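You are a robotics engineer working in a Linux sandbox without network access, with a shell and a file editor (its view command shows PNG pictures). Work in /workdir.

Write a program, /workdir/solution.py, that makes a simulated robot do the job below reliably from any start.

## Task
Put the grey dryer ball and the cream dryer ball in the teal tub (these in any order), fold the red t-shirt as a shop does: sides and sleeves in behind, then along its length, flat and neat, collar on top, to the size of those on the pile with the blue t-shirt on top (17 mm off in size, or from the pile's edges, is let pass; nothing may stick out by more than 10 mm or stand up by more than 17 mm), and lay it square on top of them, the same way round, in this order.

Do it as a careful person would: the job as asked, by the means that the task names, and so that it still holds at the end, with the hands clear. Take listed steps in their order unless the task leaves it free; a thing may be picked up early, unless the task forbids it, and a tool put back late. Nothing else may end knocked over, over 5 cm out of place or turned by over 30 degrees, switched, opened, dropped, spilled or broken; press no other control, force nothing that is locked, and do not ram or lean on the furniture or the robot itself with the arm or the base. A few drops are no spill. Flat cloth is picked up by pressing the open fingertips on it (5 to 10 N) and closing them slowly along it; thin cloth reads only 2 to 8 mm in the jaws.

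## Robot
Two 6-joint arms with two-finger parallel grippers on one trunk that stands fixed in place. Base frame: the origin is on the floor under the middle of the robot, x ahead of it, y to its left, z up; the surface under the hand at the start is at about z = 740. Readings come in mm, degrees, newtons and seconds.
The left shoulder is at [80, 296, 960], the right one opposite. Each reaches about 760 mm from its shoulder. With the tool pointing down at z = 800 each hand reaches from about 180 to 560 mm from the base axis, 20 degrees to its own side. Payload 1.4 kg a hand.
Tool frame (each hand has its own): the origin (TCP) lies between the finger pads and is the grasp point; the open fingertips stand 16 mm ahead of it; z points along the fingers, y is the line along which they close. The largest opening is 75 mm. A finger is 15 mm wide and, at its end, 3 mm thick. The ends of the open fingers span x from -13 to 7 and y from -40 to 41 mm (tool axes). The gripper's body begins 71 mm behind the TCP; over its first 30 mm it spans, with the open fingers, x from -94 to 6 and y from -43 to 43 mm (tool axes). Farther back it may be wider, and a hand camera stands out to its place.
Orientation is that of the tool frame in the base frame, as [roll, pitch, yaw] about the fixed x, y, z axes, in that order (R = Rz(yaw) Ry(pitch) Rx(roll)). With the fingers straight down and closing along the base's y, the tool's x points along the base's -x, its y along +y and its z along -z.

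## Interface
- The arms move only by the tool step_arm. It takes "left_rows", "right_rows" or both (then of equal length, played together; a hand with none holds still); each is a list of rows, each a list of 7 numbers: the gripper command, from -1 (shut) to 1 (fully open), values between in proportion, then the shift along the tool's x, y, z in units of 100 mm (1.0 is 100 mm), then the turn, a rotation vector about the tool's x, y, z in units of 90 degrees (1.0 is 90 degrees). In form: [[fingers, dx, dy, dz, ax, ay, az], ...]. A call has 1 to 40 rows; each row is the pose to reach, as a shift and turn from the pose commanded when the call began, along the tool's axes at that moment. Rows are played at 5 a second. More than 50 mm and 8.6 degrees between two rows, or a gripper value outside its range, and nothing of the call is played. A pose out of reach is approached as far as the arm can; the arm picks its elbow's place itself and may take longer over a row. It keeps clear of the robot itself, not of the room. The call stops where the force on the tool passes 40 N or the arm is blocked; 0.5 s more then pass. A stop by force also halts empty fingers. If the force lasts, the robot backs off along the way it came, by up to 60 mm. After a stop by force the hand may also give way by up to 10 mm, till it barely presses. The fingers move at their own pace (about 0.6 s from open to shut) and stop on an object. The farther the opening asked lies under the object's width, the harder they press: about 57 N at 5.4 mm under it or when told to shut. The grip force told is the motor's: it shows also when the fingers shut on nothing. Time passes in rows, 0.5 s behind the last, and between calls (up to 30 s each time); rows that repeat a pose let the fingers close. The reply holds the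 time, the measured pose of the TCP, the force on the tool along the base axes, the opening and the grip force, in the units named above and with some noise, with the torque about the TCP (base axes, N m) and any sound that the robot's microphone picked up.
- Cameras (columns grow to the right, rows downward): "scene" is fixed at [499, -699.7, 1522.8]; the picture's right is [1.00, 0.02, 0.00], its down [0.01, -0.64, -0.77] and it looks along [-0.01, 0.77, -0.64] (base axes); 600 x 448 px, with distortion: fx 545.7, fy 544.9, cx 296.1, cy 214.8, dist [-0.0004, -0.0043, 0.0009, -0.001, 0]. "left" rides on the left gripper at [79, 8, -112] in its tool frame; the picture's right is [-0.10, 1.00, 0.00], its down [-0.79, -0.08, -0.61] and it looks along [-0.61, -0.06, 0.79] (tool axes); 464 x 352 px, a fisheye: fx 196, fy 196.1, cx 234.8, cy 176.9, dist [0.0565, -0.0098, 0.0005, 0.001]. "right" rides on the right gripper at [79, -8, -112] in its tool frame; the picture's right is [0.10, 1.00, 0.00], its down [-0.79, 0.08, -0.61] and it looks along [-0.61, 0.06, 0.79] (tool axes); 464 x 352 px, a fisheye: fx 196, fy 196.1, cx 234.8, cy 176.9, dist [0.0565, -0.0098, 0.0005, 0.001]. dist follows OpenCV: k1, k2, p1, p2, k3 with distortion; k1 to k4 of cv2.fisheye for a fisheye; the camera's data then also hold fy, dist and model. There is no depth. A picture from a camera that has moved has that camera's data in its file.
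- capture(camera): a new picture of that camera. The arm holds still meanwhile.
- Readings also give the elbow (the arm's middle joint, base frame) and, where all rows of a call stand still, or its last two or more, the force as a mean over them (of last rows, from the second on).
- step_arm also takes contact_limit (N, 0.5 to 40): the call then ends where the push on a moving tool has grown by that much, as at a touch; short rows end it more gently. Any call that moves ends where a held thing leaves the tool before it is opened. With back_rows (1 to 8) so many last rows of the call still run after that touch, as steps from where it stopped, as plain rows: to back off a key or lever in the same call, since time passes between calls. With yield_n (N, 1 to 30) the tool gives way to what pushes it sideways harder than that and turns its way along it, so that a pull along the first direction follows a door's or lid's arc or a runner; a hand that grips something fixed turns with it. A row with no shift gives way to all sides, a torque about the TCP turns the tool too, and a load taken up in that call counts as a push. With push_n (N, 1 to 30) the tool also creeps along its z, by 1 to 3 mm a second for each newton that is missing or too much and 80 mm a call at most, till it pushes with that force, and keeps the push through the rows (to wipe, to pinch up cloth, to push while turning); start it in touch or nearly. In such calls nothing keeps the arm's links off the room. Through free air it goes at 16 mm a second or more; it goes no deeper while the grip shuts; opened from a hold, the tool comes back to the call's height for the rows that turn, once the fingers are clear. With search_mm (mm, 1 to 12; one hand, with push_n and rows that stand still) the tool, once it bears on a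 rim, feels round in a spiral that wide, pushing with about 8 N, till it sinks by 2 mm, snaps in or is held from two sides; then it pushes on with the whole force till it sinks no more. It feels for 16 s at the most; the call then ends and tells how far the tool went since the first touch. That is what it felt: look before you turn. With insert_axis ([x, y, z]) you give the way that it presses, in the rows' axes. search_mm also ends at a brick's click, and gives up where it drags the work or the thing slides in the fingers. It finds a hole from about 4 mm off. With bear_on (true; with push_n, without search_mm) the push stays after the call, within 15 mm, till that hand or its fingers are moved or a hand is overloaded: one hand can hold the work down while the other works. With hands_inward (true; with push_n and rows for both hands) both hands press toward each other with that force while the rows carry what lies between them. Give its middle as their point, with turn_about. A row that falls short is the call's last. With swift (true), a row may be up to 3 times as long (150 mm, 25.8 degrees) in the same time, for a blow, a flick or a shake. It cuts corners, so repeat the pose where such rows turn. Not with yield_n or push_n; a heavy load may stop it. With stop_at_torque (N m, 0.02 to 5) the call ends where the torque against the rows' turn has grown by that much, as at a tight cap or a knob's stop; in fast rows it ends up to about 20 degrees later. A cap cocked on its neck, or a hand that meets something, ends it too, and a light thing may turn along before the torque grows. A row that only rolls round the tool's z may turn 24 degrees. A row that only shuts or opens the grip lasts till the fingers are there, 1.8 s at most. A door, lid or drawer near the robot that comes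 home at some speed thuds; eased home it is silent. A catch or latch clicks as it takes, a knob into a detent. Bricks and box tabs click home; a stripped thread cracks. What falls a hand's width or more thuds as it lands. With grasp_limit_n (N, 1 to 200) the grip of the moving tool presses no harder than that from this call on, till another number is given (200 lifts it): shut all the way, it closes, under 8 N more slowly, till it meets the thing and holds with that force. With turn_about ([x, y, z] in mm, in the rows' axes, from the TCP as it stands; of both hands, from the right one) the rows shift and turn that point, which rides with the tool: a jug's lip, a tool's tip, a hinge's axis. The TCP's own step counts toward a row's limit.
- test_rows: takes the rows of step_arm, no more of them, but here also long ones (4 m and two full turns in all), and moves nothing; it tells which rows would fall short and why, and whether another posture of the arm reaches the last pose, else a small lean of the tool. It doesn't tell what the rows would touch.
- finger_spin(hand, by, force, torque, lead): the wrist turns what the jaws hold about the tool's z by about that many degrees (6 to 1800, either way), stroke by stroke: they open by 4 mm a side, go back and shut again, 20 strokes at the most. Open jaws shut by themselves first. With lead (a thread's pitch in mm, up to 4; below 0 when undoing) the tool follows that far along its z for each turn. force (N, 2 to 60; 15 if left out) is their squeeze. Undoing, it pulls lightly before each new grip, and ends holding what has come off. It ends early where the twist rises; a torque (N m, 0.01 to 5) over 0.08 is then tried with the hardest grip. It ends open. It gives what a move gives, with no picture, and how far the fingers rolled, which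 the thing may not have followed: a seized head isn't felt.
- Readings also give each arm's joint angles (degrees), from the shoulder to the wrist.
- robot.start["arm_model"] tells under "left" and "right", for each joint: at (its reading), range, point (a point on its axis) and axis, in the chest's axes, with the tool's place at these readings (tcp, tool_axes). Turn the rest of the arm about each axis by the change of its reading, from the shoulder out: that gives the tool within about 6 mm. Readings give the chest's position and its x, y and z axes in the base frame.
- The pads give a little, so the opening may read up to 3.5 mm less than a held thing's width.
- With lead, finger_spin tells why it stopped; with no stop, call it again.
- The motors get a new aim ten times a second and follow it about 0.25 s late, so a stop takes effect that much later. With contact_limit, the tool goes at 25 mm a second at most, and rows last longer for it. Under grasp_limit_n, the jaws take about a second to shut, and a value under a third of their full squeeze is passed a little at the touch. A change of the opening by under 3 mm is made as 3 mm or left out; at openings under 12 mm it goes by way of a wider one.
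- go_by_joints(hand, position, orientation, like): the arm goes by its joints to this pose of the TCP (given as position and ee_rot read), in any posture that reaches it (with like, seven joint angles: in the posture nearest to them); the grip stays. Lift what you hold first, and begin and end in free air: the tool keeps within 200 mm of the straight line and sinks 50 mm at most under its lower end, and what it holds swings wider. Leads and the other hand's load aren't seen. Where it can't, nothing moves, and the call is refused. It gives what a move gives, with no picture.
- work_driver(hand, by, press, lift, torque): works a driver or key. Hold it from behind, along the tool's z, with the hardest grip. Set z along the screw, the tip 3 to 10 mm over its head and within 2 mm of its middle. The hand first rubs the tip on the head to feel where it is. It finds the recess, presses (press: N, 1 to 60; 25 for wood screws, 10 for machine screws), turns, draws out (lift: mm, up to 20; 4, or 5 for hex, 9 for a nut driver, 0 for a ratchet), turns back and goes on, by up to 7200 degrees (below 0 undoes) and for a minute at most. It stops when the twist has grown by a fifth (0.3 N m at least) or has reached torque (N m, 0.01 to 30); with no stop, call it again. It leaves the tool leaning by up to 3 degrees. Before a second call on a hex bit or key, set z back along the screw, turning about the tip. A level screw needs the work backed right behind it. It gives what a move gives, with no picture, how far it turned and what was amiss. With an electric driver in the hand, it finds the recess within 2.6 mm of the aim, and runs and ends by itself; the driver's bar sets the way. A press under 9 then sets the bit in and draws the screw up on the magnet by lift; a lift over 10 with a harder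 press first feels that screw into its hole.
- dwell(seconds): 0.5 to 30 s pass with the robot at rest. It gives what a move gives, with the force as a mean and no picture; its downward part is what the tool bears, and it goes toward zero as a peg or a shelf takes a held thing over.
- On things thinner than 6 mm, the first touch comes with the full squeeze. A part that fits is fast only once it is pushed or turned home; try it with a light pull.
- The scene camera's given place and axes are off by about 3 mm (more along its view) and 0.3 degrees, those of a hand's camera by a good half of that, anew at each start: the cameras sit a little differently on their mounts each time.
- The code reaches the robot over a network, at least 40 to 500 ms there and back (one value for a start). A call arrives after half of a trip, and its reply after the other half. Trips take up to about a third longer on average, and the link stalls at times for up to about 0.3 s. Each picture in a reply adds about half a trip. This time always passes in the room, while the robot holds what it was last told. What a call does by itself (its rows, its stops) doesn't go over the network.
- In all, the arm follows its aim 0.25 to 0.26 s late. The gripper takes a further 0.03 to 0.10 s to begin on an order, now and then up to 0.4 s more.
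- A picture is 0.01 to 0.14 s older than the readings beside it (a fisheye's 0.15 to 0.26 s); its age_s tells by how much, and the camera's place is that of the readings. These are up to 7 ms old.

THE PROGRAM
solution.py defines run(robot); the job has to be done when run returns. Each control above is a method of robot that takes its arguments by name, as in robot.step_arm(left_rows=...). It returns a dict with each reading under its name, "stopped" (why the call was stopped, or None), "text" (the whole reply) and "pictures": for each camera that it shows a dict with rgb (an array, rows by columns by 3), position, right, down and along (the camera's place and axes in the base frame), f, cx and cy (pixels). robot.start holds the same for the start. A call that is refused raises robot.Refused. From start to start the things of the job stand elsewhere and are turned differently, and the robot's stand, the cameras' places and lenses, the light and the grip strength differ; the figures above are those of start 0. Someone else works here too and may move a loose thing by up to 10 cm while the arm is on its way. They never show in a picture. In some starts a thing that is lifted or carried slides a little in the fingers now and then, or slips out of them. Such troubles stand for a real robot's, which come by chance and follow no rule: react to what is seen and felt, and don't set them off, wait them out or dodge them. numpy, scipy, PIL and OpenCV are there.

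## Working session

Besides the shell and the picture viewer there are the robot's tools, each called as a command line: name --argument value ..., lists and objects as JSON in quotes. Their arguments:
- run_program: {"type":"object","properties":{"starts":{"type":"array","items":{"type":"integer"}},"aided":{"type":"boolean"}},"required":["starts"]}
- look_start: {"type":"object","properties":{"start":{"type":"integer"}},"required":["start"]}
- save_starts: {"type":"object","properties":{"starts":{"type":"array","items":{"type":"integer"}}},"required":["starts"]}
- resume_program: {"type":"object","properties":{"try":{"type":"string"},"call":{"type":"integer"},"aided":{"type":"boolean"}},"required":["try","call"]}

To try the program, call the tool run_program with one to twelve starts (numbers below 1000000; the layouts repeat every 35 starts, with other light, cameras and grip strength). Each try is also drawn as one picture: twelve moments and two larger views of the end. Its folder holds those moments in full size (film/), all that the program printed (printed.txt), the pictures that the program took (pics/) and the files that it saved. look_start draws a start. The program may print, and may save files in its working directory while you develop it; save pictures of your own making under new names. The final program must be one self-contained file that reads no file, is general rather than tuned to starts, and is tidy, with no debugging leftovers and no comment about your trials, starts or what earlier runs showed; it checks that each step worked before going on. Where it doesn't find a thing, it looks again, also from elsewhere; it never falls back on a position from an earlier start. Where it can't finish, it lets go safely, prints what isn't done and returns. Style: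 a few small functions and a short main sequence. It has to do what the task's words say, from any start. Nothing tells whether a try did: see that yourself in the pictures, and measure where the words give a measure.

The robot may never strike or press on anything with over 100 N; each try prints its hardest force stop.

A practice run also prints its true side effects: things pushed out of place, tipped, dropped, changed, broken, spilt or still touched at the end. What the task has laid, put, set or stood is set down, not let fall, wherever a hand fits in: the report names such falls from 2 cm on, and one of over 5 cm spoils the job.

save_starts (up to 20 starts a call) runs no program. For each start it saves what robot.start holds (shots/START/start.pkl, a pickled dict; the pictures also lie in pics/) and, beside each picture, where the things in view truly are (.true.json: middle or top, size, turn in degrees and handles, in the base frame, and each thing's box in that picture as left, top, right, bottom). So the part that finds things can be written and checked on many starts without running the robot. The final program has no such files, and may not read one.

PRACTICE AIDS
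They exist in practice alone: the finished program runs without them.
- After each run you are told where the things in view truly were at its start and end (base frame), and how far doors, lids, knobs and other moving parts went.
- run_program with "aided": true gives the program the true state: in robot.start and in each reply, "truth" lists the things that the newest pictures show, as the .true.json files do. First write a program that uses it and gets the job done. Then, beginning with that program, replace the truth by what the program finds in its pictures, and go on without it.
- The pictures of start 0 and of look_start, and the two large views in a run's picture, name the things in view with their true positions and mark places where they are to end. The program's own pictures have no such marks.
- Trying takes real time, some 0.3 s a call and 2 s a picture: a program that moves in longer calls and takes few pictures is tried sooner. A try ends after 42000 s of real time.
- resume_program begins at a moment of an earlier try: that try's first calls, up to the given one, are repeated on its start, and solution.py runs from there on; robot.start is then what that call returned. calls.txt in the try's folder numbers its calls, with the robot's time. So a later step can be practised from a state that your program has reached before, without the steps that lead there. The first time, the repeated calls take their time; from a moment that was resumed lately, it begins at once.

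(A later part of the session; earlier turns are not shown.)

View /workdir/v/b.png

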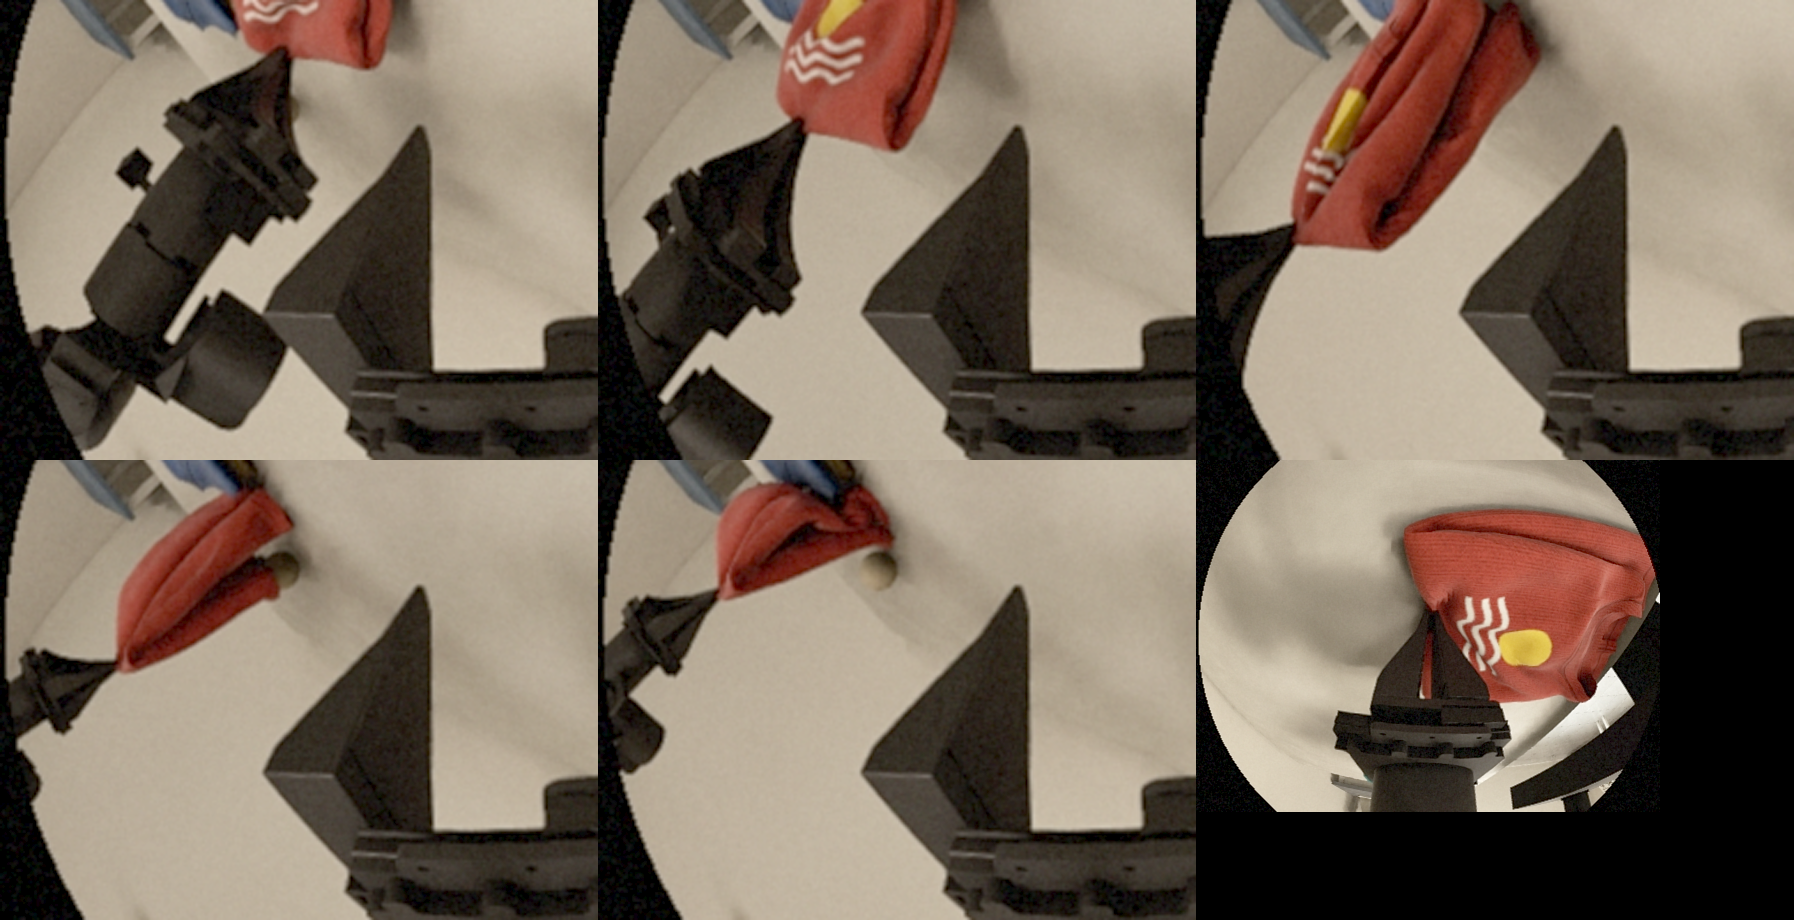

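```bash
cd /workdir && ls -la . dev runs v tmp && cat dev/lib.py
```

```text
.:
total 140
drwxr-xr-x  9 agent agent  4096 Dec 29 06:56 .
drwxr-xr-x 22 root  root   4096 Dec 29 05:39 ..
-rw-r--r--  1 agent agent  2845 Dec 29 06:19 calan.py
-rw-r--r--  1 agent agent  1978 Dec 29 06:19 calan2.py
-rw-r--r--  1 agent agent 56285 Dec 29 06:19 calfit.pkl
drwxr-xr-x  2 agent agent  4096 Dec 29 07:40 dev
-rw-r--r--  1 agent agent   578 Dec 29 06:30 fr.py
-rw-r--r--  1 agent agent   920 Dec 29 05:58 kin.py
-rw-r--r--  1 agent agent     0 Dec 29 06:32 log.txt
-rw-r--r--  1 agent agent  1205 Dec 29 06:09 outline.py
drwxr-xr-x  2 agent agent  4096 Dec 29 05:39 pics
drwxr-xr-x 21 agent agent  4096 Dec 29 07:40 runs
drwxr-xr-x 37 agent agent  4096 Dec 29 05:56 shots
-rw-r--r--  1 agent agent 23332 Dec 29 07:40 solution.py
drwxr-xr-x  3 agent agent  4096 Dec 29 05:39 start0
drwxr-xr-x  2 agent agent  4096 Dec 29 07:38 tmp
-rw-r--r--  1 agent agent  1639 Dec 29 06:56 tools.py
drwxr-xr-x  2 agent agent  4096 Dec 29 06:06 v

dev:
total 76
drwxr-xr-x 2 agent agent  4096 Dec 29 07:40 .
drwxr-xr-x 9 agent agent  4096 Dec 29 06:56 ..
-rw-r--r-- 1 agent agent  1049 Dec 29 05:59 e1.py
-rw-r--r-- 1 agent agent  1858 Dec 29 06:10 e2.py
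-rw-r--r-- 1 agent agent  1004 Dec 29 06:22 e3.py
-rw-r--r-- 1 agent agent  1462 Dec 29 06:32 e4.py
-rw-r--r-- 1 agent agent   886 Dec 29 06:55 e5.py
-rw-r--r-- 1 agent agent  1796 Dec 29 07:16 e6.py
-rw-r--r-- 1 agent agent  1917 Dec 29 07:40 e7.py
-rw-r--r-- 1 agent agent  2995 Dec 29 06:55 fake.py
-rw-r--r-- 1 agent agent   383 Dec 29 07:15 fix7.py
-rw-r--r-- 1 agent agent  7316 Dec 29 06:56 fold.py
-rw-r--r-- 1 agent agent 13716 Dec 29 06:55 lib.py
-rw-r--r-- 1 agent agent  3695 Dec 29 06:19 lib0.py
-rw-r--r-- 1 agent agent   803 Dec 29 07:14 tops.py

runs:
total 84
drwxr-xr-x 21 agent agent 4096 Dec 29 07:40 .
drwxr-xr-x  9 agent agent 4096 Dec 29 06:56 ..
drwxr-xr-x  4 agent agent 4096 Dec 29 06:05 003_start32
drwxr-xr-x  4 agent agent 4096 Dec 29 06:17 004_start10
drwxr-xr-x  4 agent agent 4096 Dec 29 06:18 004_start16
drwxr-xr-x  4 agent agent 4096 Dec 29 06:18 004_start28
drwxr-xr-x  4 agent agent 4096 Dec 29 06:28 005_start10
drwxr-xr-x  4 agent agent 4096 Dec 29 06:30 005_start28
drwxr-xr-x  4 agent agent 4096 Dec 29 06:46 006_start22
drwxr-xr-x  4 agent agent 4096 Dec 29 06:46 006_start25
drwxr-xr-x  4 agent agent 4096 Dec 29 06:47 006_start26
drwxr-xr-x  4 agent agent 4096 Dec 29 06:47 006_start6
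drwxr-xr-x  4 agent agent 4096 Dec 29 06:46 006_start9
drwxr-xr-x  4 agent agent 4096 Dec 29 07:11 007_start21
drwxr-xr-x  4 agent agent 4096 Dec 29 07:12 007_start22
drwxr-xr-x  4 agent agent 4096 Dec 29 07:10 007_start27
drwxr-xr-x  4 agent agent 4096 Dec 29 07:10 007_start30
drwxr-xr-x  4 agent agent 4096 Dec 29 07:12 007_start34
drwxr-xr-x  4 agent agent 4096 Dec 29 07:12 007_start7
drwxr-xr-x  4 agent agent 4096 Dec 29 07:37 008_start7
drwxr-xr-x  4 agent agent 4096 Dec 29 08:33 009_start7

tmp:
total 1788
drwxr-xr-x 2 agent agent   4096 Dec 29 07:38 .
drwxr-xr-x 9 agent agent   4096 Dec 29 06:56 ..
-rw-r--r-- 1 agent agent    616 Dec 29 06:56 calls.pkl
-rw-r--r-- 1 agent agent   1490 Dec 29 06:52 clear.py
-rw-r--r-- 1 agent agent    249 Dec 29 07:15 fix7.txt
-rw-r--r-- 1 agent agent   2140 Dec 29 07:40 log.txt
-rw-r--r-- 1 agent agent   1189 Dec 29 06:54 plan1.py
-rw-r--r-- 1 agent agent   2129 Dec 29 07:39 plate.py
-rw-r--r-- 1 agent agent 315868 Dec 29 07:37 probe.pkl
-rw-r--r-- 1 agent agent    273 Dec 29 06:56 t.py
-rw-r--r-- 1 agent agent 490832 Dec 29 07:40 top_a.pkl
-rw-r--r-- 1 agent agent 490832 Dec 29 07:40 top_b.pkl
-rw-r--r-- 1 agent agent 490832 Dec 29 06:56 top_c.pkl

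v:
total 15644
drwxr-xr-x 2 agent agent    4096 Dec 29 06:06 .
drwxr-xr-x 9 agent agent    4096 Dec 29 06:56 ..
-rw-r--r-- 1 agent agent 3054668 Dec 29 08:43 a.png
-rw-r--r-- 1 agent agent 3034424 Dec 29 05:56 all0.png
-rw-r--r-- 1 agent agent 2964185 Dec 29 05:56 all1.png
-rw-r--r-- 1 agent agent 2719899 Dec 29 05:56 all2.png
-rw-r--r-- 1 agent agent 1916195 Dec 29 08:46 b.png
-rw-r--r-- 1 agent agent   24188 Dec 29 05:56 list.txt
-rw-r--r-- 1 agent agent 2287324 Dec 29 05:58 o.png
import time, pickle
import cv2
import numpy as np
from scipy.ndimage import map_coordinates
from scipy.optimize import least_squares
from scipy.spatial.transform import Rotation

np.set_printoptions(precision=1, suppress=True, linewidth=200)
LOG = open("log.txt", "w")
def log(*a): print(*a, file=LOG, flush=True)

SIDE = {"left": 1, "right": -1}
HAND = {1: "left", -1: "right"}
TABLE = 740.0
UP = np.array([0.0, 0.0, 1.0])
TIP = np.array([-3.0, 0.0, 16.0])
HALF = np.array([[0, 0], [0, 166.5], [263.5, 166.5], [249.5, 205], [338, 262], [348.5, 252.5], [375.4, 209],
                 [399.5, 165.5], [437, 73.6], [443, 63], [451.5, 54], [440.5, 34], [436, 9], [436, 0]])
OUTLINE = np.vstack([HALF, HALF[-2:0:-1] * [1, -1]])


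def turn(axis, degrees):
    c, s = np.cos(np.radians(degrees)), np.sin(np.radians(degrees))
    return np.array({"x": [[1, 0, 0], [0, c, -s], [0, s, c]], "y": [[c, 0, s], [0, 1, 0], [-s, 0, c]],
                     "z": [[c, -s, 0], [s, c, 0], [0, 0, 1]]}[axis])


def rotvec(v):
    return Rotation.from_rotvec(v, degrees=True).as_matrix()


def angles(R):
    return Rotation.from_matrix(R).as_rotvec(degrees=True)


def attitude(yaw=0.0, lean=0.0, toward=None):
    """Fingers down with the camera behind (as seen along yaw), then leant so that they point toward a bearing."""
    toward = yaw if toward is None else toward
    return turn("z", toward) @ turn("y", -lean) @ turn("z", yaw - toward) @ np.diag([-1.0, 1.0, -1.0])


def bearing(hand, p):
    return np.degrees(np.arctan2(p[1] - 300 * SIDE[hand], p[0] - 60))


def chain(hand, q):
    """Fingertip pose, and a point on and the direction of each joint's axis."""
    base = np.array([60.0, 300 * SIDE[hand], 960.0])
    R1 = turn("z", q[0])
    R2 = R1 @ turn("y", q[1])
    R3 = R2 @ turn("y", q[2] - 90)
    R4 = R3 @ turn("y", q[3])
    R = R4 @ turn("z", q[4]) @ turn("y", 90) @ turn("z", q[5])
    shoulder = base + R1 @ [20, 0, 0]
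    elbow = shoulder + R2 @ [0, 0, 264]
    fore = elbow + R3 @ [245, 0, 60]
    wrist = fore + R4 @ [74, 0, 0]
    tip = wrist + R @ ([44, 0, 166.3] + TIP)
    return tip, R, np.array([base, shoulder, elbow, fore, wrist, wrist]), np.array([UP, R1[:, 1], R1[:, 1], R1[:, 1], R4[:, 2], R[:, 2]])


def solve(hand, tip, R):
    d = np.asarray(tip, float) - R @ ([44, 0, 166.3] + TIP) - [60, 300 * SIDE[hand], 960]
    pan = np.degrees(np.arctan2(d[1], d[0]))
    M = turn("z", -pan) @ R
    dip = np.arctan2(-M[2, 2], M[0, 2])
    a, b = np.hypot(d[0], d[1]) - 20 - 74 * np.cos(dip), d[2] + 74 * np.sin(dip)
    bend = np.arccos(np.clip((a * a + b * b - 264 ** 2 - 252.24 ** 2) / (2 * 264 * 252.24), -1, 1))
    lift = np.degrees(np.arctan2(a, b) - np.arctan2(252.24 * np.sin(bend), 264 + 252.24 * np.cos(bend)))
    elbow = np.degrees(bend) + 13.76
    back = np.array([-np.sin(dip), 0, -np.cos(dip)])
    return np.array([pan, lift, elbow, np.degrees(dip) - lift - elbow + 90, np.degrees(np.arcsin(M[1, 2])),
                     np.degrees(np.arctan2(-M[:, 1] @ back, M[:, 0] @ back))])


def within(q, spare=0):
    return bool(q[2] > 40 + spare and q[2] < 172 - spare and abs(q[3]) < 85 - spare and abs(q[4]) < 85 - spare and abs(q[5]) < 115 - spare)


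def sag(q):
    return np.array([0, 0, 0, 0.8 * np.cos(np.radians(q[1] + q[2] + q[3] - 90)), 0, 0])


class Arm:
    def __init__(self, name, reply):
        self.name = name
        self.fix = np.zeros(15)
        self.slack = np.zeros(6)
        self.read(reply)
        self.sync()
        self.opening = 75.0

    def read(self, reply):
        R = Rotation.from_euler("xyz", reply[self.name + "_ee_rot"], degrees=True).as_matrix()
        self.reading = np.array(reply[self.name + "_position"]) + R @ TIP, R
        self.q = solve(self.name, *self.reading)
        self.width = reply[self.name + "_width"]
        self.force = np.array(reply[self.name + "_wrist_force"])

    def sync(self):
        self.order = self.reading
        self.aim = self.pose()

    def pose(self, q=None, fix=None):
        q, fix = self.q if q is None else q, self.fix if fix is None else fix
        tip, R = chain(self.name, q + fix[:6] + sag(q))[:2]
        return tip + fix[6:9], R

    def motors(self, tip, R):
        q = solve(self.name, tip - self.fix[6:9], R) - self.fix[:6]
        return q - sag(q)

    def camera(self, picture, fix=None):
        """A hand camera's picture with the calibrated place of the camera."""
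        fix = self.fix if fix is None else fix
        tip, R = self.pose(picture["q"], fix)
        tip0, R0 = chain(self.name, picture["q"])[:2]
        M = R @ rotvec(fix[12:15]) @ R0.T
        return dict(picture, position=tip + R @ (R0.T @ (picture["position"] - tip0) + fix[9:12]), axes=picture["axes"] @ M.T)


def glide(start, tip=None, R=None, opening=None, step=40.0, rows=1):
    p0, R0, g0 = start[:3]
    p, R, g = p0 if tip is None else np.asarray(tip, float), R0 if R is None else R, g0 if opening is None else opening
    v = angles(R0.T @ R)
    n = int(max(rows, np.ceil(np.linalg.norm(p - p0) / step), np.ceil(np.linalg.norm(v) / 7.5), np.ceil((np.linalg.norm(p - p0) + 0.28 * np.linalg.norm(v)) / 47)))
    return [(p0 + (p - p0) * t, R0 @ rotvec(v * t), g0 + (g - g0) * t) for t in np.arange(1, n + 1) / n]


STIFF = np.array([80, 80, 80, 10, 10, 10.0])
LAG = np.array([0.1, 0.5, 0.33, 0.3, 0.0, 0.3])


def between(a, b, t):
    return a[0] + (b[0] - a[0]) * t, a[1] @ rotvec(angles(a[1].T @ b[1]) * t)


class Rig:
    def __init__(self, robot):
        self.robot = robot
        self.arm = {h: Arm(h, robot.start) for h in SIDE}
        self.t0 = time.time(); self.calls = []; self.reply = robot.start

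    def at(self, h):
        return (*self.arm[h].aim, self.arm[h].opening)

    def orders(self, h, path):
        """What to tell the motors so that the fingertips follow a path and press as it asks."""
        a, made = self.arm[h], []
        last = a.motors(*a.aim)
        for step in path:
            q = a.motors(step[0], step[1])
            a.slack, last = np.clip(a.slack + (q - last) / 0.3, -1, 1), q
            if not within(q, -4): log("  OUT OF RANGE", h, step[0], q)
            if len(step) > 3:
                tip, _, points, axes = chain(h, q)
                q = q + np.degrees(np.cross(axes, tip - points) @ (-UP * step[3] if np.isscalar(step[3]) else step[3]) / 1000 / STIFF)
            made.append((*chain(h, q + LAG * a.slack)[:2], step[2]))
        return made

    def rows(self, h, orders):
        p0, R0 = self.arm[h].order[:2]
        return [[float(np.clip(g / 37.5 - 1, -1, 1)), *map(float, R0.T @ (p - R @ TIP - p0 + R0 @ TIP) / 100), *map(float, angles(R0.T @ R) / 90)]
                for p, R, g in orders]

    def play(self, paths, tag="", **options):
        n = max(map(len, paths.values()))
        raw = {h: [(*self.arm[h].order[:2], self.arm[h].opening)] + self.orders(h, list(v) + [v[-1]] * (n - len(v))) for h, v in paths.items()}
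        orders = {h: [] for h in paths}
        for i in range(n):
            parts = int(max(max(np.linalg.norm(v[i + 1][0] - v[i + 1][1] @ TIP - v[i][0] + v[i][1] @ TIP) / 49.5,
                                np.linalg.norm(angles(v[i][1].T @ v[i + 1][1])) / 8.3) for v in raw.values())) + 1
            for h, v in raw.items():
                orders[h] += [(*between(v[i], v[i + 1], (k + 1) / parts), v[i + 1][2]) for k in range(parts)]
        for i in range(0, len(orders[h]), 40):
            r = self.reply = self.robot.step_arm(**{h + "_rows": self.rows(h, v[i:i + 40]) for h, v in orders.items()}, **options)
            for a in self.arm.values():
                a.read(r)
            for h, v in orders.items():
                self.arm[h].order, self.arm[h].opening = v[i:i + 40][-1][:2], v[i:i + 40][-1][2]
            extra = [l[:200] for l in r["text"].split("\n") if not l.startswith(("clock", "left_", "right_", "chest", "stops so")) and "joints allow" not in l]
            if extra: log("  TEXT", tag, extra)
            if r["stopped"] or "short" in r["text"]:
                for h in paths:
                    self.arm[h].sync()
                return False
        for h, v in paths.items():
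            a = self.arm[h]
            a.aim = v[-1][:2]
            p, R = a.pose()
            log(f"[{r['clock']:.1f}|{time.time()-self.t0:.0f}] {tag} {h[0]} at {p} err {p - a.aim[0]} rot {angles(R @ a.aim[1].T)} F {a.force} w {a.width}")
            self.calls.append((tag, h, solve(h, *a.order), a.q, a.slack))
        return True

    def go(self, h, tip=None, R=None, opening=None, step=40.0, rows=1, tag="go", **options):
        return self.play({h: glide(self.at(h), tip, R, opening, step, rows)}, tag, **options)

    def look(self, name):
        r = self.robot.capture(camera=name)
        self.truth = r.get("truth")
        p = view(r["pictures"][name])
        if name in SIDE:
            p["q"] = self.arm[name].q
            return p
        return p


def view(p):
    return dict(p, position=np.array(p["position"], float), axes=np.array([p["right"], p["down"], p["along"]], float))


def project(p, points):
    x, y, z = np.moveaxis((np.asarray(points, float) - p["position"]) @ p["axes"].T, -1, 0)
    k = p["dist"]
    if p["model"] == "fisheye":
        r = np.hypot(x, y) + 1e-9
        t = np.arctan2(r, z)
        s = t * (1 + t * t * (k[0] + t * t * (k[1] + t * t * (k[2] + t * t * k[3])))) / r
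        u, v = x * s, y * s
    else:
        x, y = x / z, y / z
        r2 = x * x + y * y
        s = 1 + r2 * (k[0] + r2 * (k[1] + r2 * k[4]))
        u, v = x * s + 2 * k[2] * x * y + k[3] * (r2 + 2 * x * x), y * s + k[2] * (r2 + 2 * y * y) + 2 * k[3] * x * y
    return np.stack([p["cx"] + p["f"] * u, p["cy"] + p["fy"] * v], -1)


def nudged(p, v, about):
    M = rotvec(v[3:])
    return dict(p, position=about + v[:3] + M @ (p["position"] - about), axes=p["axes"] @ M.T)


def place(frame, uv, z=TABLE + 2.5):
    """Points given along and across a frame (x, y, yaw) on the table."""
    uv = np.asarray(uv, float)
    xy = uv @ turn("z", frame[2])[:2, :2].T + frame[:2]
    return np.concatenate([xy, np.full(xy.shape[:-1] + (1,), z)], -1)


def rim(polygon, step=5):
    points, normals = [], []
    for a, b in zip(polygon, np.roll(polygon, -1, 0)):
        length = np.linalg.norm(b - a)
        n = max(1, int(length / step))
        points += [a + (b - a) * t for t in (np.arange(n) + 0.5) / n]
        normals += [np.array([a[1] - b[1], b[0] - a[0]]) / length] * n
    return np.array(points), np.array(normals)


RIM, OUT = rim(OUTLINE)


def find_rim(picture, frame, about):
    """Where the flat shirt's outline shows in a picture: which outline points, their pixels and normals."""
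    im = cv2.GaussianBlur(picture["rgb"].astype(np.float32), (0, 0), 0.7)
    red, green = (im[..., 0] - im[..., 1]) / (im[..., 0] + im[..., 1] + 10), im[..., 1]
    points, v = place(frame, RIM), np.zeros(6)
    for reach in (30, 30, 16, 8, 4, 3):
        p = nudged(picture, v, about)
        uv = project(p, points)
        n = (project(p, place(frame, RIM + OUT[:, ::-1] * [1, -1])) - uv)[:, ::-1] * [-1, 1]
        n *= (np.sign(((project(p, place(frame, RIM + OUT)) - uv) * n).sum(1)) / np.linalg.norm(n, axis=1))[:, None]
        s = np.arange(-reach - 4, reach + 4.01, 0.5)
        at = np.moveaxis(uv[:, None] + n[:, None] * s[:, None], -1, 0)[::-1]
        r, g = map_coordinates(red, at, order=1), map_coordinates(green, at, order=1)
        edge = (r[:, :-16] > 0.3) & (r[:, 7:-9] > 0.2) & (r[:, 16:] < 0.22) & (g[:, 16:] > 1.8 * g[:, :-16] + 10)
        rise = np.where(edge, g[:, 9:-7] - g[:, 7:-9], 0)
        seen = rise.max(1) > 4
        if p["model"] == "fisheye":
            seen &= np.hypot(*(uv - [p["cx"], p["cy"]]).T) < 215
        if seen.sum() < 30:
            return None
        pixels, n = (uv + n * s[rise.argmax(1) + 8][:, None])[seen], n[seen]
        v = least_squares(lambda v: np.r_[((project(nudged(picture, v, about), points[seen]) - pixels) * n).sum(1), v[:3] / 20, v[3:] / 8],
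                          v, loss="soft_l1", max_nfev=8).x
    return seen, pixels, n


PARK = {h: (np.array([270.0, 450 * s, 960]), attitude(25 * s)) for h, s in SIDE.items()}
SURVEY = [((300, 200, 930), 0, 0), ((450, 190, 830), 0, -60), ((540, 120, 830), 28, 0), ((540, -20, 830), 40, 0), ((400, 20, 830), 15, 70),
          ((270, -120, 830), 10, 60), ((320, 40, 830), 35, 0), ((330, 330, 880), 5, -70)]


def calibrate(rig, frame, pin=None):
    shots = []
    for h, s in SIDE.items():
        for p, lean, roll in SURVEY:
            p = np.array(p, float) * [1, s, 1]
            rig.go(h, p, attitude(bearing(h, p) + roll * s, lean, bearing(h, p)))
            picture = rig.look(h)
            found = find_rim(picture, frame, rig.arm[h].reading[0])
            if found:
                shots.append((h, picture, *found))
        rig.go(h, *PARK[h])
    prior = np.array([1, 1, 1, 3, 2.5, 2.5, 6, 6, 6, 1.2, 1.2, 1.2, .2, .2, .2])
    for h in SIDE:
        a = rig.arm[h]
        home = solve(h, [300, 300 * SIDE[h], 940], attitude())
        mine = [s for s in shots if s[0] == h]
        def misfit(v):
            return np.concatenate([((project(a.camera(p, v), place(frame, RIM[seen])) - px) * n).sum(1) * (12 / len(px)) ** .5 for _, p, seen, px, n in mine]
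                                  + [(np.r_[v[:6], a.pose(home, v)[0] - chain(h, home)[0], v[9:]]) / prior])
        f = least_squares(misfit, np.zeros(15), loss="soft_l1", x_scale=prior)
        a.fix = f.x
        a.aim = a.pose(solve(h, *a.order) - LAG * a.slack)
        log("cal", h, [len(s[3]) for s in mine], a.fix, "home", a.pose(home)[0] - chain(h, home)[0], "cost", round(f.cost, 1))


def truths(reply):
    return {t["name"]: t for t in reply["truth"]}
```

```bash
cd /workdir && cat dev/fold.py dev/e5.py dev/e6.py dev/e7.py dev/fix7.py dev/fake.py dev/tops.py tools.py
```

```text
def ident(robot):
    c = tuple(int(v) for v in truths(robot.start)['grey dryer ball']['centre'][:2])
    return {(372,187):26,(349,272):25,(416,258):9,(321,271):6,(432,159):22,(452,217):33,(357,220):2,(341,223):24,(311,214):23,(307,191):16,(293,182):28,(291,190):10,(372,171):27,(345,143):30,(296,147):17,(367,169):21,(384,302):7,(381,307):34}.get(c)

def setup(robot):
    rig = Rig(robot)
    c = np.array(truths(robot.start)['red t-shirt']['own_corners'])
    frame = np.array([*c[:2].mean(0)[:2], 0])
    rig.play({h: glide(rig.at(h), *PARK[h]) for h in SIDE})
    calibrate(rig, frame)
    log('FIX', {h: a.fix.round(3).tolist() for h, a in rig.arm.items()})
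    pickle.dump(rig.calls, open('calls.pkl', 'wb'))
    return rig, frame

def report(rig, tag):
    rig.look('scene')
    t = {t['name']: t for t in rig.truth}.get('red t-shirt', {})
    log('TRUTH', tag, {k: v for k, v in t.items() if k not in ('name', 'corners')})
    return t

def fit_frame(uv, xy):
    uv, xy = np.array(uv, float), np.array(xy, float)[:, :2]
    a, b = (uv - uv.mean(0)) @ [1, 1j], (xy - xy.mean(0)) @ [1, 1j]
    yaw = np.degrees(np.angle((b * a.conj()).sum()))
    return np.array([*(xy.mean(0) - turn('z', yaw)[:2, :2] @ uv.mean(0)), yaw])

def reaching(h, p, yaw, toward=None, spare=6, most=48):
    """The most upright attitude with which a hand reaches a point."""
    for lean in range(0, most + 1, 2):
        R = attitude(yaw, lean, toward)
        if within(solve(h, p, R), spare):
            break
    return R

def hover(rig, poses, opening, height=45):
    paths = {}
    for h, (p, R) in poses.items():
        over = p + (height + 45) * UP
        Ro = R if within(solve(h, over, R)) else reaching(h, over, np.degrees(np.arctan2(-R[0, 1], R[1, 1])), bearing(h, over), 2)
        paths[h] = glide(rig.at(h), over, Ro, opening)
        paths[h] += glide(paths[h][-1], p + height * UP, R)
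    n = max(map(len, paths.values()))
    rig.play(paths, 'hover')

def pinch(rig, grips, opening, force, rows=4):
    """grips: hand -> (middle of the open fingertips, R, shift while closing)"""
    rig.play({h: glide(rig.at(h), p + 12 * UP, R, step=35) for h, (p, R, d) in grips.items()}, 'down')
    paths = {}
    for h, (p, R, d) in grips.items():
        paths[h] = [(p + 4 * UP, R, opening), (p, R, opening, force / 2), (p, R, opening, force)]
        paths[h] += [(p + d * t, R, opening * (1 - t), -force * UP + 1.5 * d / (np.linalg.norm(d) + 1e-9)) for t in np.arange(1, rows + 1) / rows]
        paths[h] += paths[h][-1:] * 2
    rig.play(paths, 'close')
    for h in grips: rig.look(h)

def let_go(step, away, opening=22):
    p, R, _ = step
    return [(p, R, opening)] * 2 + glide((p, R, opening), p + away * 20 + 10 * UP, step=12) + glide((p + away * 20 + 10 * UP, R, opening), p + away * 50 + 60 * UP, step=30)

def side_fold(rig, frame, s, opening=30, force=4, lean=-10, roll=35, half=94, arc=0.9, step=20, margin=6):
    far, near = HAND[s], HAND[-s]
    Z = turn('z', frame[2])
    out = Z @ [0, s, 0]
    pF = place(frame, [337, s * (260 + margin - opening / 2)], TABLE + 1)
    pN = place(frame, [13, s * (166.5 + margin - opening / 2)], TABLE + 1)
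    RF, RN = reaching(far, pF + 45 * UP, frame[2]), attitude(frame[2], lean)
    hover(rig, {far: (pF, RF), near: (pN, RN)}, opening)
    pinch(rig, {far: (pF, RF, -out * opening / 2), near: (pN, RN, -out * opening / 2)}, opening, force)
    F0, N0 = (np.array([*rig.arm[h].pose()[0][:2], TABLE + 1]) for h in (far, near))
    aF, aN = 260 + margin - opening - half, 166.5 + margin - opening - half
    n = int(2 * aF * 1.35 / step)
    height = lambda y, a: 8 + arc * (a - np.hypot(y, 12) + 12 * abs(y) / a)
    F1 = F0 - out * 2 * aF
    RF1 = reaching(far, F1 + 60 * UP, frame[2], frame[2] + (bearing(far, F1) - frame[2]) / 2, 2)
    paths = {far: [], near: []}
    for t in np.arange(1, n + 1) / n:
        y = aF * (1 - 2 * t)
        paths[far].append((F0 + out * (y - aF) + UP * (height(y, aF) + 8 * t), between((0, RF), (0, RF1), min(1, 1.7 * t))[1], 0))
        if y > -aN - 2 * aF / n:
            y = np.clip(y, -aN, aN)
            paths[near].append((N0 + out * (y - aN) + UP * (height(y, aN) + 6), Z @ turn('x', s * roll * min(1, t / .3)) @ attitude(0, lean), 0))
    k = len(paths[near])
    paths[near] += let_go(paths[near][-1], -out)
    paths[near] += glide(paths[near][-1], paths[near][-1][0] - out * 100 + [30, 0, 40], step=30)
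    paths[far] += let_go(paths[far][-1], -out * .8)[:4]
    paths[far] += glide(paths[far][-1], paths[far][-1][0] + out * 10 + 25 * UP, step=25)
    for i, j in ((0, n // 2), (n // 2, k), (k, n), (n, 99)):
        rig.play({h: v[i:j] or v[-1:] for h, v in paths.items()}, 'fold'); rig.look('scene')
    rig.go(far, rig.at(far)[0] + out * 120 + [-60, 0, 70])

def overview(rig, centre, tag, h='right'):
    rig.play({h: glide(rig.at(h), *PARK[h], 75) for h in SIDE}, 'park')
    t = report(rig, tag)
    p = np.array([centre[0] - 20, centre[1] + SIDE[h] * 10, 930.])
    p[:2] -= max(0, np.hypot(p[0] - 60, p[1] - 300 * SIDE[h]) - 470) * turn('z', bearing(h, p))[:2, 0]
    rig.go(h, p, attitude(-SIDE[h] * 90, 25, -SIDE[h] * 90))
    pic = rig.arm[h].camera(rig.look(h))
    pickle.dump(pic, open(f'top_{tag}.pkl', 'wb'))
    rig.go(h, *PARK[h])
    return t

def slide(rig, frame, goal, points, force=3, opening=75, step=22):
    poses = {}
    for h, uv in points.items():
        p, q = place(frame, uv, TABLE + 1), place(goal, uv, TABLE + 1)
        yaw = (bearing(h, p) + bearing(h, q)) / 2
        poses[h] = p, reaching(h, max(p, q, key=lambda v: np.hypot(v[0] - 60, v[1] - 300 * SIDE[h])) + 45 * UP, yaw)
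    hover(rig, poses, opening)
    n = int(max(np.linalg.norm(place(goal, uv) - place(frame, uv)) for uv in points.values()) / step) + 2
    paths = {}
    for h, (p, R) in poses.items():
        d = place(goal, points[h]) - place(frame, points[h])
        push = -force * UP + 1.5 * d / np.linalg.norm(d)
        paths[h] = glide(rig.at(h), p + 10 * UP, step=35) + [(p, R, opening, force / 2), (p, R, opening, force)]
        paths[h] += [(place(frame + (goal - frame) * t, points[h], TABLE + 1), turn('z', (goal - frame)[2] * t) @ R, opening, push) for t in np.arange(1, n + 1) / n]
        p, R = paths[h][-1][:2]
        paths[h] += [(p, R, opening, force), (p + 10 * UP, R, opening), (p + 45 * UP, R, opening)]
    rig.play(paths, 'slide')

def arc_fold(rig, grips, ends, lift, step=20):
    """grips/ends: hand -> (point, R); lift: corner points (fraction of the way, height)."""
    paths = {}
    line = np.array([(0, 6), *lift, (1, 22)], float)
    span = max(np.linalg.norm(ends[h][0] - grips[h][0]) for h in grips)
    way = np.r_[0, np.cumsum(np.hypot(np.diff(line[:, 0]) * span, np.diff(line[:, 1])))]
    at = np.linspace(0, way[-1], int(way[-1] / step) + 2)[1:]
    for h in grips:
        paths[h] = [(grips[h][0] + (ends[h][0] - grips[h][0]) * np.interp(a, way, line[:, 0]) + UP * np.interp(a, way, line[:, 1]), between(grips[h], ends[h], a / way[-1])[1], 0) for a in at]
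    n = len(at)
    for i, j in ((0, n // 3), (n // 3, n // 2), (n // 2, 3 * n // 4), (3 * n // 4, n)):
        rig.play({h: v[i:j] for h, v in paths.items()}, 'arc'); rig.look('scene')
    away = (ends[h][0] - grips[h][0]) / span
    rig.play({h: let_go(rig.at(h), away * .5) for h in grips}, 'release')
def run(robot):
    k = ident(robot)
    rig, frame = setup(robot)
    s = 1 if frame[1] < 0 else -1
    opt = {22: dict(), 21: dict(opening=24, force=4, margin=7), 27: dict(arc=1.0, force=6), 30: dict(arc=.75), 7: dict(), 34: dict(opening=24, force=6, margin=7, arc=1.0)}[k]
    side_fold(rig, frame, s, **opt)
    t = overview(rig, place(frame, [225, 0]), 'a', HAND[-s])
    def half_frame(t):
        c = t['own_corners']
        return fit_frame([(0, -s * 166.5), (347, -s * 252.5), (435, 0)], [c[0 if s > 0 else 1], c[3 if s > 0 else 2], t['neck']])
    frame = half_frame(t); log('frame', frame)
    slide(rig, frame, np.array([224, s * 70, 0]), {HAND[s]: (300, s * 50), HAND[-s]: (130, -s * 110)})
    frame = half_frame(overview(rig, (450, s * 70), 'b', HAND[s])); log('frame', frame)
    side_fold(rig, frame, -s, **opt)
    overview(rig, place(frame, [225, 0]), 'c', HAND[s])
def probe(rig):
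    import re
    rng = np.random.default_rng(0); data = []
    a = rig.arm['right']; p0, R0 = a.order
    while len(data) < 140:
        yaw, lean, toward = rng.uniform(-60, 100), rng.uniform(0, 35), rng.uniform(-180, 180)
        R = attitude(yaw, lean, toward)
        y, z = rng.uniform(-200, 60), rng.uniform(715, 830)
        down = len(data) % 3 == 0
        x = rng.uniform(190, 250)
        pts = [np.array([x, y, v]) for v in np.linspace(830, 700, 39)] if down else [np.array([v, y, z]) for v in np.linspace(320, 168, 39)]
        if not all(within(solve('right', p, R), 2) for p in pts): continue
        path = [(np.array([330, y, 860]), attitude(), 30)] + [(p, R, 30) for p in pts]
        t = rig.robot.test_rows(right_rows=rig.rows('right', path))['text']
        data.append((R, pts, t))
    pickle.dump(data, open('probe.pkl', 'wb'))

def run(robot):
    rig = resumed(robot)
    probe(rig)
    frame = np.array([228., -44, 0.5])
    goal = np.array([188., -24, 0])
    slide(rig, frame, goal, {'left': (130, 70), 'right': (130, -70)}, opening=20)
    n = report(rig, 'slid')['neck']
    frame = np.array([n[0] - 433, n[1] - 3, 0])
    grips, ends = {}, {}
    for h, s in SIDE.items():
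        d = turn('z', frame[2] + 45 * s)[:, 0]
        p = place(frame, [428, s * 93], TABLE + 1) + d * (5 - 17)
        grips[h] = p, reaching(h, p + 45 * UP, frame[2] - 45 * s), -d * 17
    hover(rig, {h: g[:2] for h, g in grips.items()}, 34)
    pinch(rig, grips, 34, 5)
    for h, s in SIDE.items():
        p = np.array([*rig.arm[h].pose()[0][:2], TABLE + 1])
        grips[h] = p, grips[h][1]
        ends[h] = p - turn('z', frame[2])[:, 0] * 372, attitude(frame[2] + 5 * s, 0)
    arc_fold(rig, grips, ends, [(.47, 168), (.53, 168)])
    overview(rig, (300, -24), 'a')
def snap(rig):
    rig.look('scene'); rig.look('left')

def spy(rig, at, y, z=850):
    p = np.array([400., y, z]); d = np.array(at, float) - p
    b = np.degrees(np.arctan2(d[1], d[0]))
    return glide(rig.at('left'), p, attitude(b, 85, b) if 0 else attitude(b, 80, b))

def shot(rig, tag, centre):
    h = 'right'
    p = np.array([centre[0] + 20, centre[1], 960.])
    rig.go(h, p, attitude(0, 28))
    pickle.dump(rig.arm[h].camera(rig.look(h)), open(f'top_{tag}.pkl', 'wb'))
    report(rig, tag)

def run(robot):
    rig = resumed(robot); h = 'right'
    rig.go('left', (380, 170, 830), attitude(0, 35, -60))
    d = np.array([1., 0, 0])
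    p = np.array([454., -42, TABLE + 5]) + d * (7 - 23)
    R = attitude(90)
    hover(rig, {h: (p, R)}, 46)
    pinch(rig, {h: (p, R, -d * 23)}, 46, 5)
    p = rig.at(h)[0]
    for z, lean in ((800, 0), (880, 8), (985, 28)):
        q = np.array([p[0], p[1] - (z - 740) * .2, z])
        rig.go(h, q, attitude(90, lean, bearing(h, q)), step=25); snap(rig)
    path = glide(rig.at(h), [480, -185, 990], attitude(0, 30, 15), step=25)
    path += glide(path[-1], [490, -280, 985], attitude(-90, 25, 0), step=25)
    rig.play({h: path}, 'swing'); snap(rig)
    for q, lean in (((440, -280, 920), 10), ((350, -280, 850), 0), ((250, -280, 800), 0)):
        rig.go(h, q, attitude(-90, lean, 0), step=22); snap(rig)
    p, R, _ = rig.at(h)
    rig.play({h: [(p, R, 30), (p, R, 50), (p, R, 50)] + glide((p, R, 50), p + [0, 0, 60], step=20)}, 'release'); snap(rig)
    shot(rig, 'a', (334, -280))
    p = np.array([334., -280, 790]); R = attitude(0)
    hover(rig, {h: (p, R)}, 75, 60)
    path = glide(rig.at(h), p + 10 * UP, step=25) + [(p, R, 75, 2), (p, R, 75, 4)] + [(p + np.array([25, 20, 0]) * t, R, 75, np.array([1.2, 1, -4])) for t in (.25, .5, .75, 1, 1)]
    rig.play({h: path}, 'push'); rig.look(h)
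    rig.go(h, rig.at(h)[0] + 60 * UP)
    shot(rig, 'b', (334, -280))

def resumed(robot):
    rig = Rig(robot)
    for h, v in {'left': [0.162, 0.586, -0.769, -2.509, 1.158, 5.043, -11.513, -4.877, 2.755, 1.68, 1.154, -0.506, -0.181, -0.879, -0.031], 'right': [-1.24, 2.235, -1.474, -3.765, 2.21, -3.984, -17.75, 4.122, 13.33, 2.096, -1.023, -1.03, 0.037, -0.672, 0.033]}.items():
        rig.arm[h].fix = np.array(v); rig.arm[h].sync()
    return rig
"""Kinematic stand-in for the robot, to catch coding errors and reach problems."""
import sys, os, pickle, numpy as np
sys.path.insert(0, '/workdir')
import tools
from scipy.spatial.transform import Rotation as Ro
class Refused(Exception): pass
class Fake:
    Refused = Refused
    def __init__(s, k):
        s.start = tools.load(k); s.start['truth'] = list(tools.truth(k).values()); s.t = 0
        s.p = {h: np.array(s.start[h + '_position'], float) for h in ('left', 'right')}
        s.R = {h: Ro.from_euler('xyz', s.start[h + '_ee_rot'], degrees=True).as_matrix() for h in s.p}
        s.w = {h: 75 for h in s.p}; s.trace = []
    def reply(s):
        r = dict(clock=s.t, stopped=None, text='clock')
        for h in s.p:
            r.update({h + '_position': s.p[h].tolist(), h + '_ee_rot': Ro.from_matrix(s.R[h]).as_euler('xyz', degrees=True).tolist(), h + '_width': max(3, s.w[h]), h + '_wrist_force': [0, 0, 0], h + '_ft_torque': [0, 0, 0], h + '_grasp_force': 0})
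        return r
    def step_arm(s, **k):
        p0, R0 = dict(s.p), dict(s.R)
        rows = {h: k[h + '_rows'] for h in s.p if h + '_rows' in k}
        n = {len(v) for v in rows.values()}; assert len(n) == 1; n = n.pop(); assert 1 <= n <= 40
        for i in range(n):
            for h, v in rows.items():
                p, R = p0[h] + R0[h] @ v[i][1:4] * 100, R0[h] @ Ro.from_rotvec(np.array(v[i][4:]) * 90, degrees=True).as_matrix()
                assert np.linalg.norm(p - s.p[h]) <= 50 and np.degrees(Ro.from_matrix(R.T @ s.R[h]).magnitude()) <= 8.6, 'row too long'
                s.p[h], s.R[h], s.w[h] = p, R, (v[i][0] + 1) * 37.5
            s.t += .2; s.trace.append((s.t, dict(s.p), dict(s.R)))
        s.t += .7
        return s.reply()
    def test_rows(s, **k): return dict(text='every row is in reach')
    def capture(s, camera): return dict(pictures=s.start['pictures'], truth=s.start['truth'])
def check(G, f):
    worst = []
    for t, p, R in f.trace:
        S = {}
        for h in p:
            tip = p[h] + R[h] @ G['TIP']; q = G['solve'](h, tip, R[h]); _, _, P, _ = G['chain'](h, q)
            body = p[h] + R[h] @ [-44, 0, -90]; cam = p[h] + R[h] @ [79, 0, -112]
            S[h] = np.vstack([np.linspace(a, b, 12) for a, b in ((P[1], P[2]), (P[2], P[3]), (P[3], P[4]), (P[4], body), (body, tip), (body, cam))])
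        D = np.linalg.norm(S['left'][:, None] - S['right'][None], axis=2); i, j = np.unravel_index(D.argmin(), D.shape)
        names = 'upper fore wrist hand finger cam'.split()
        if D.min() < 140: worst.append((round(t, 1), int(D.min()), names[i // 12], names[j // 12]))
    print('close:', worst[::3])
def main(k, patch=None):
    os.chdir('/workdir/tmp'); G = {}
    exec(open('/workdir/solution.py').read(), G)
    G['calibrate'] = lambda rig, frame: None
    if patch: patch(G)
    f = Fake(k); G['run'](f); check(G, f); print('time', f.t)
    print(''.join([l for l in open('log.txt') if 'OUT' in l][:25]))
if __name__ == '__main__': main(int(sys.argv[1]))
import sys, glob, pickle; sys.path.insert(0,'/workdir')
from tools import *
def top(f, box, res=1.6, z=748):
    p=pickle.load(open(f,'rb')); p['right'],p['down'],p['along']=p['axes']
    im=ortho(p,*box,z=z,res=res)
    return im
if __name__=='__main__':
    run,tags=sys.argv[1],sys.argv[2]
    box=[int(v) for v in sys.argv[3].split(',')] if len(sys.argv)>3 else (190,700,-340,340)
    ims=[]
    dirs=sorted(glob.glob(f'/workdir/runs/{run}*'))
    for t in tags:
        for d in dirs:
            try: im=top(f'{d}/top_{t}.pkl',box,res=(box[3]-box[2])/ (1900//min(len(dirs),6)))
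            except FileNotFoundError: im=np.zeros((10,10,3),np.uint8)
            cv2.putText(im,d.split('start')[-1]+t,(5,15),0,.5,(255,255,0),1); ims.append(im)
    save('/workdir/v/a.png',grid(ims,min(len(dirs),6)))
import pickle, json, numpy as np, cv2
def load(s): return pickle.load(open(f'/workdir/shots/{s}/start.pkl','rb'))
def truth(s):
    out={}
    for c in ['scene','left','right']:
        for t in json.load(open(f'/workdir/shots/{s}/pics/000_{c}.true.json'))['things']:
            k=t['name']+('_top' if 'top' in t else '')
            out.setdefault(k,t)
    return out
def save(name,rgb): cv2.imwrite(name,np.ascontiguousarray(rgb[...,::-1]))
def grid(ims,n):
    h=max(i.shape[0] for i in ims); w=max(i.shape[1] for i in ims)
    rows=(len(ims)+n-1)//n
    G=np.zeros((rows*h,n*w,3),np.uint8)
    for k,i in enumerate(ims): G[k//n*h:k//n*h+i.shape[0],k%n*w:k%n*w+i.shape[1]]=i
    return G
def project(p,P):
    P=np.asarray(P,float); d=P-np.asarray(p['position'])
    x,y,z=d@np.asarray(p['right']),d@np.asarray(p['down']),d@np.asarray(p['along'])
    k=p['dist']
    if p['model']=='fisheye':
        r=np.hypot(x,y)+1e-9; t=np.arctan2(r,z); t2=t*t
        s=t*(1+t2*(k[0]+t2*(k[1]+t2*(k[2]+t2*k[3]))))/r
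        u,v=x*s,y*s
    else:
        x,y=x/z,y/z; r2=x*x+y*y; s=1+r2*(k[0]+r2*(k[1]+r2*k[4]))
        u=x*s+2*k[2]*x*y+k[3]*(r2+2*x*x); v=y*s+k[2]*(r2+2*y*y)+2*k[3]*x*y
    return np.stack([p['cx']+p['f']*u,p['cy']+p['fy']*v],-1)
def ortho(p,x0,x1,y0,y1,z=742,res=1.0):
    xs=np.arange(x1,x0,-res); ys=np.arange(y1,y0,-res)
    X,Y=np.meshgrid(xs,ys,indexing='ij')
    uv=project(p,np.stack([X,Y,np.full_like(X,z,dtype=float)],-1)).astype(np.float32)
    return cv2.remap(p['rgb'],uv[...,0],uv[...,1],cv2.INTER_CUBIC)
def pic(path):
    d=json.load(open(path[:-4]+'.json')); d['rgb']=cv2.imread(path)[...,::-1].copy(); return d
```

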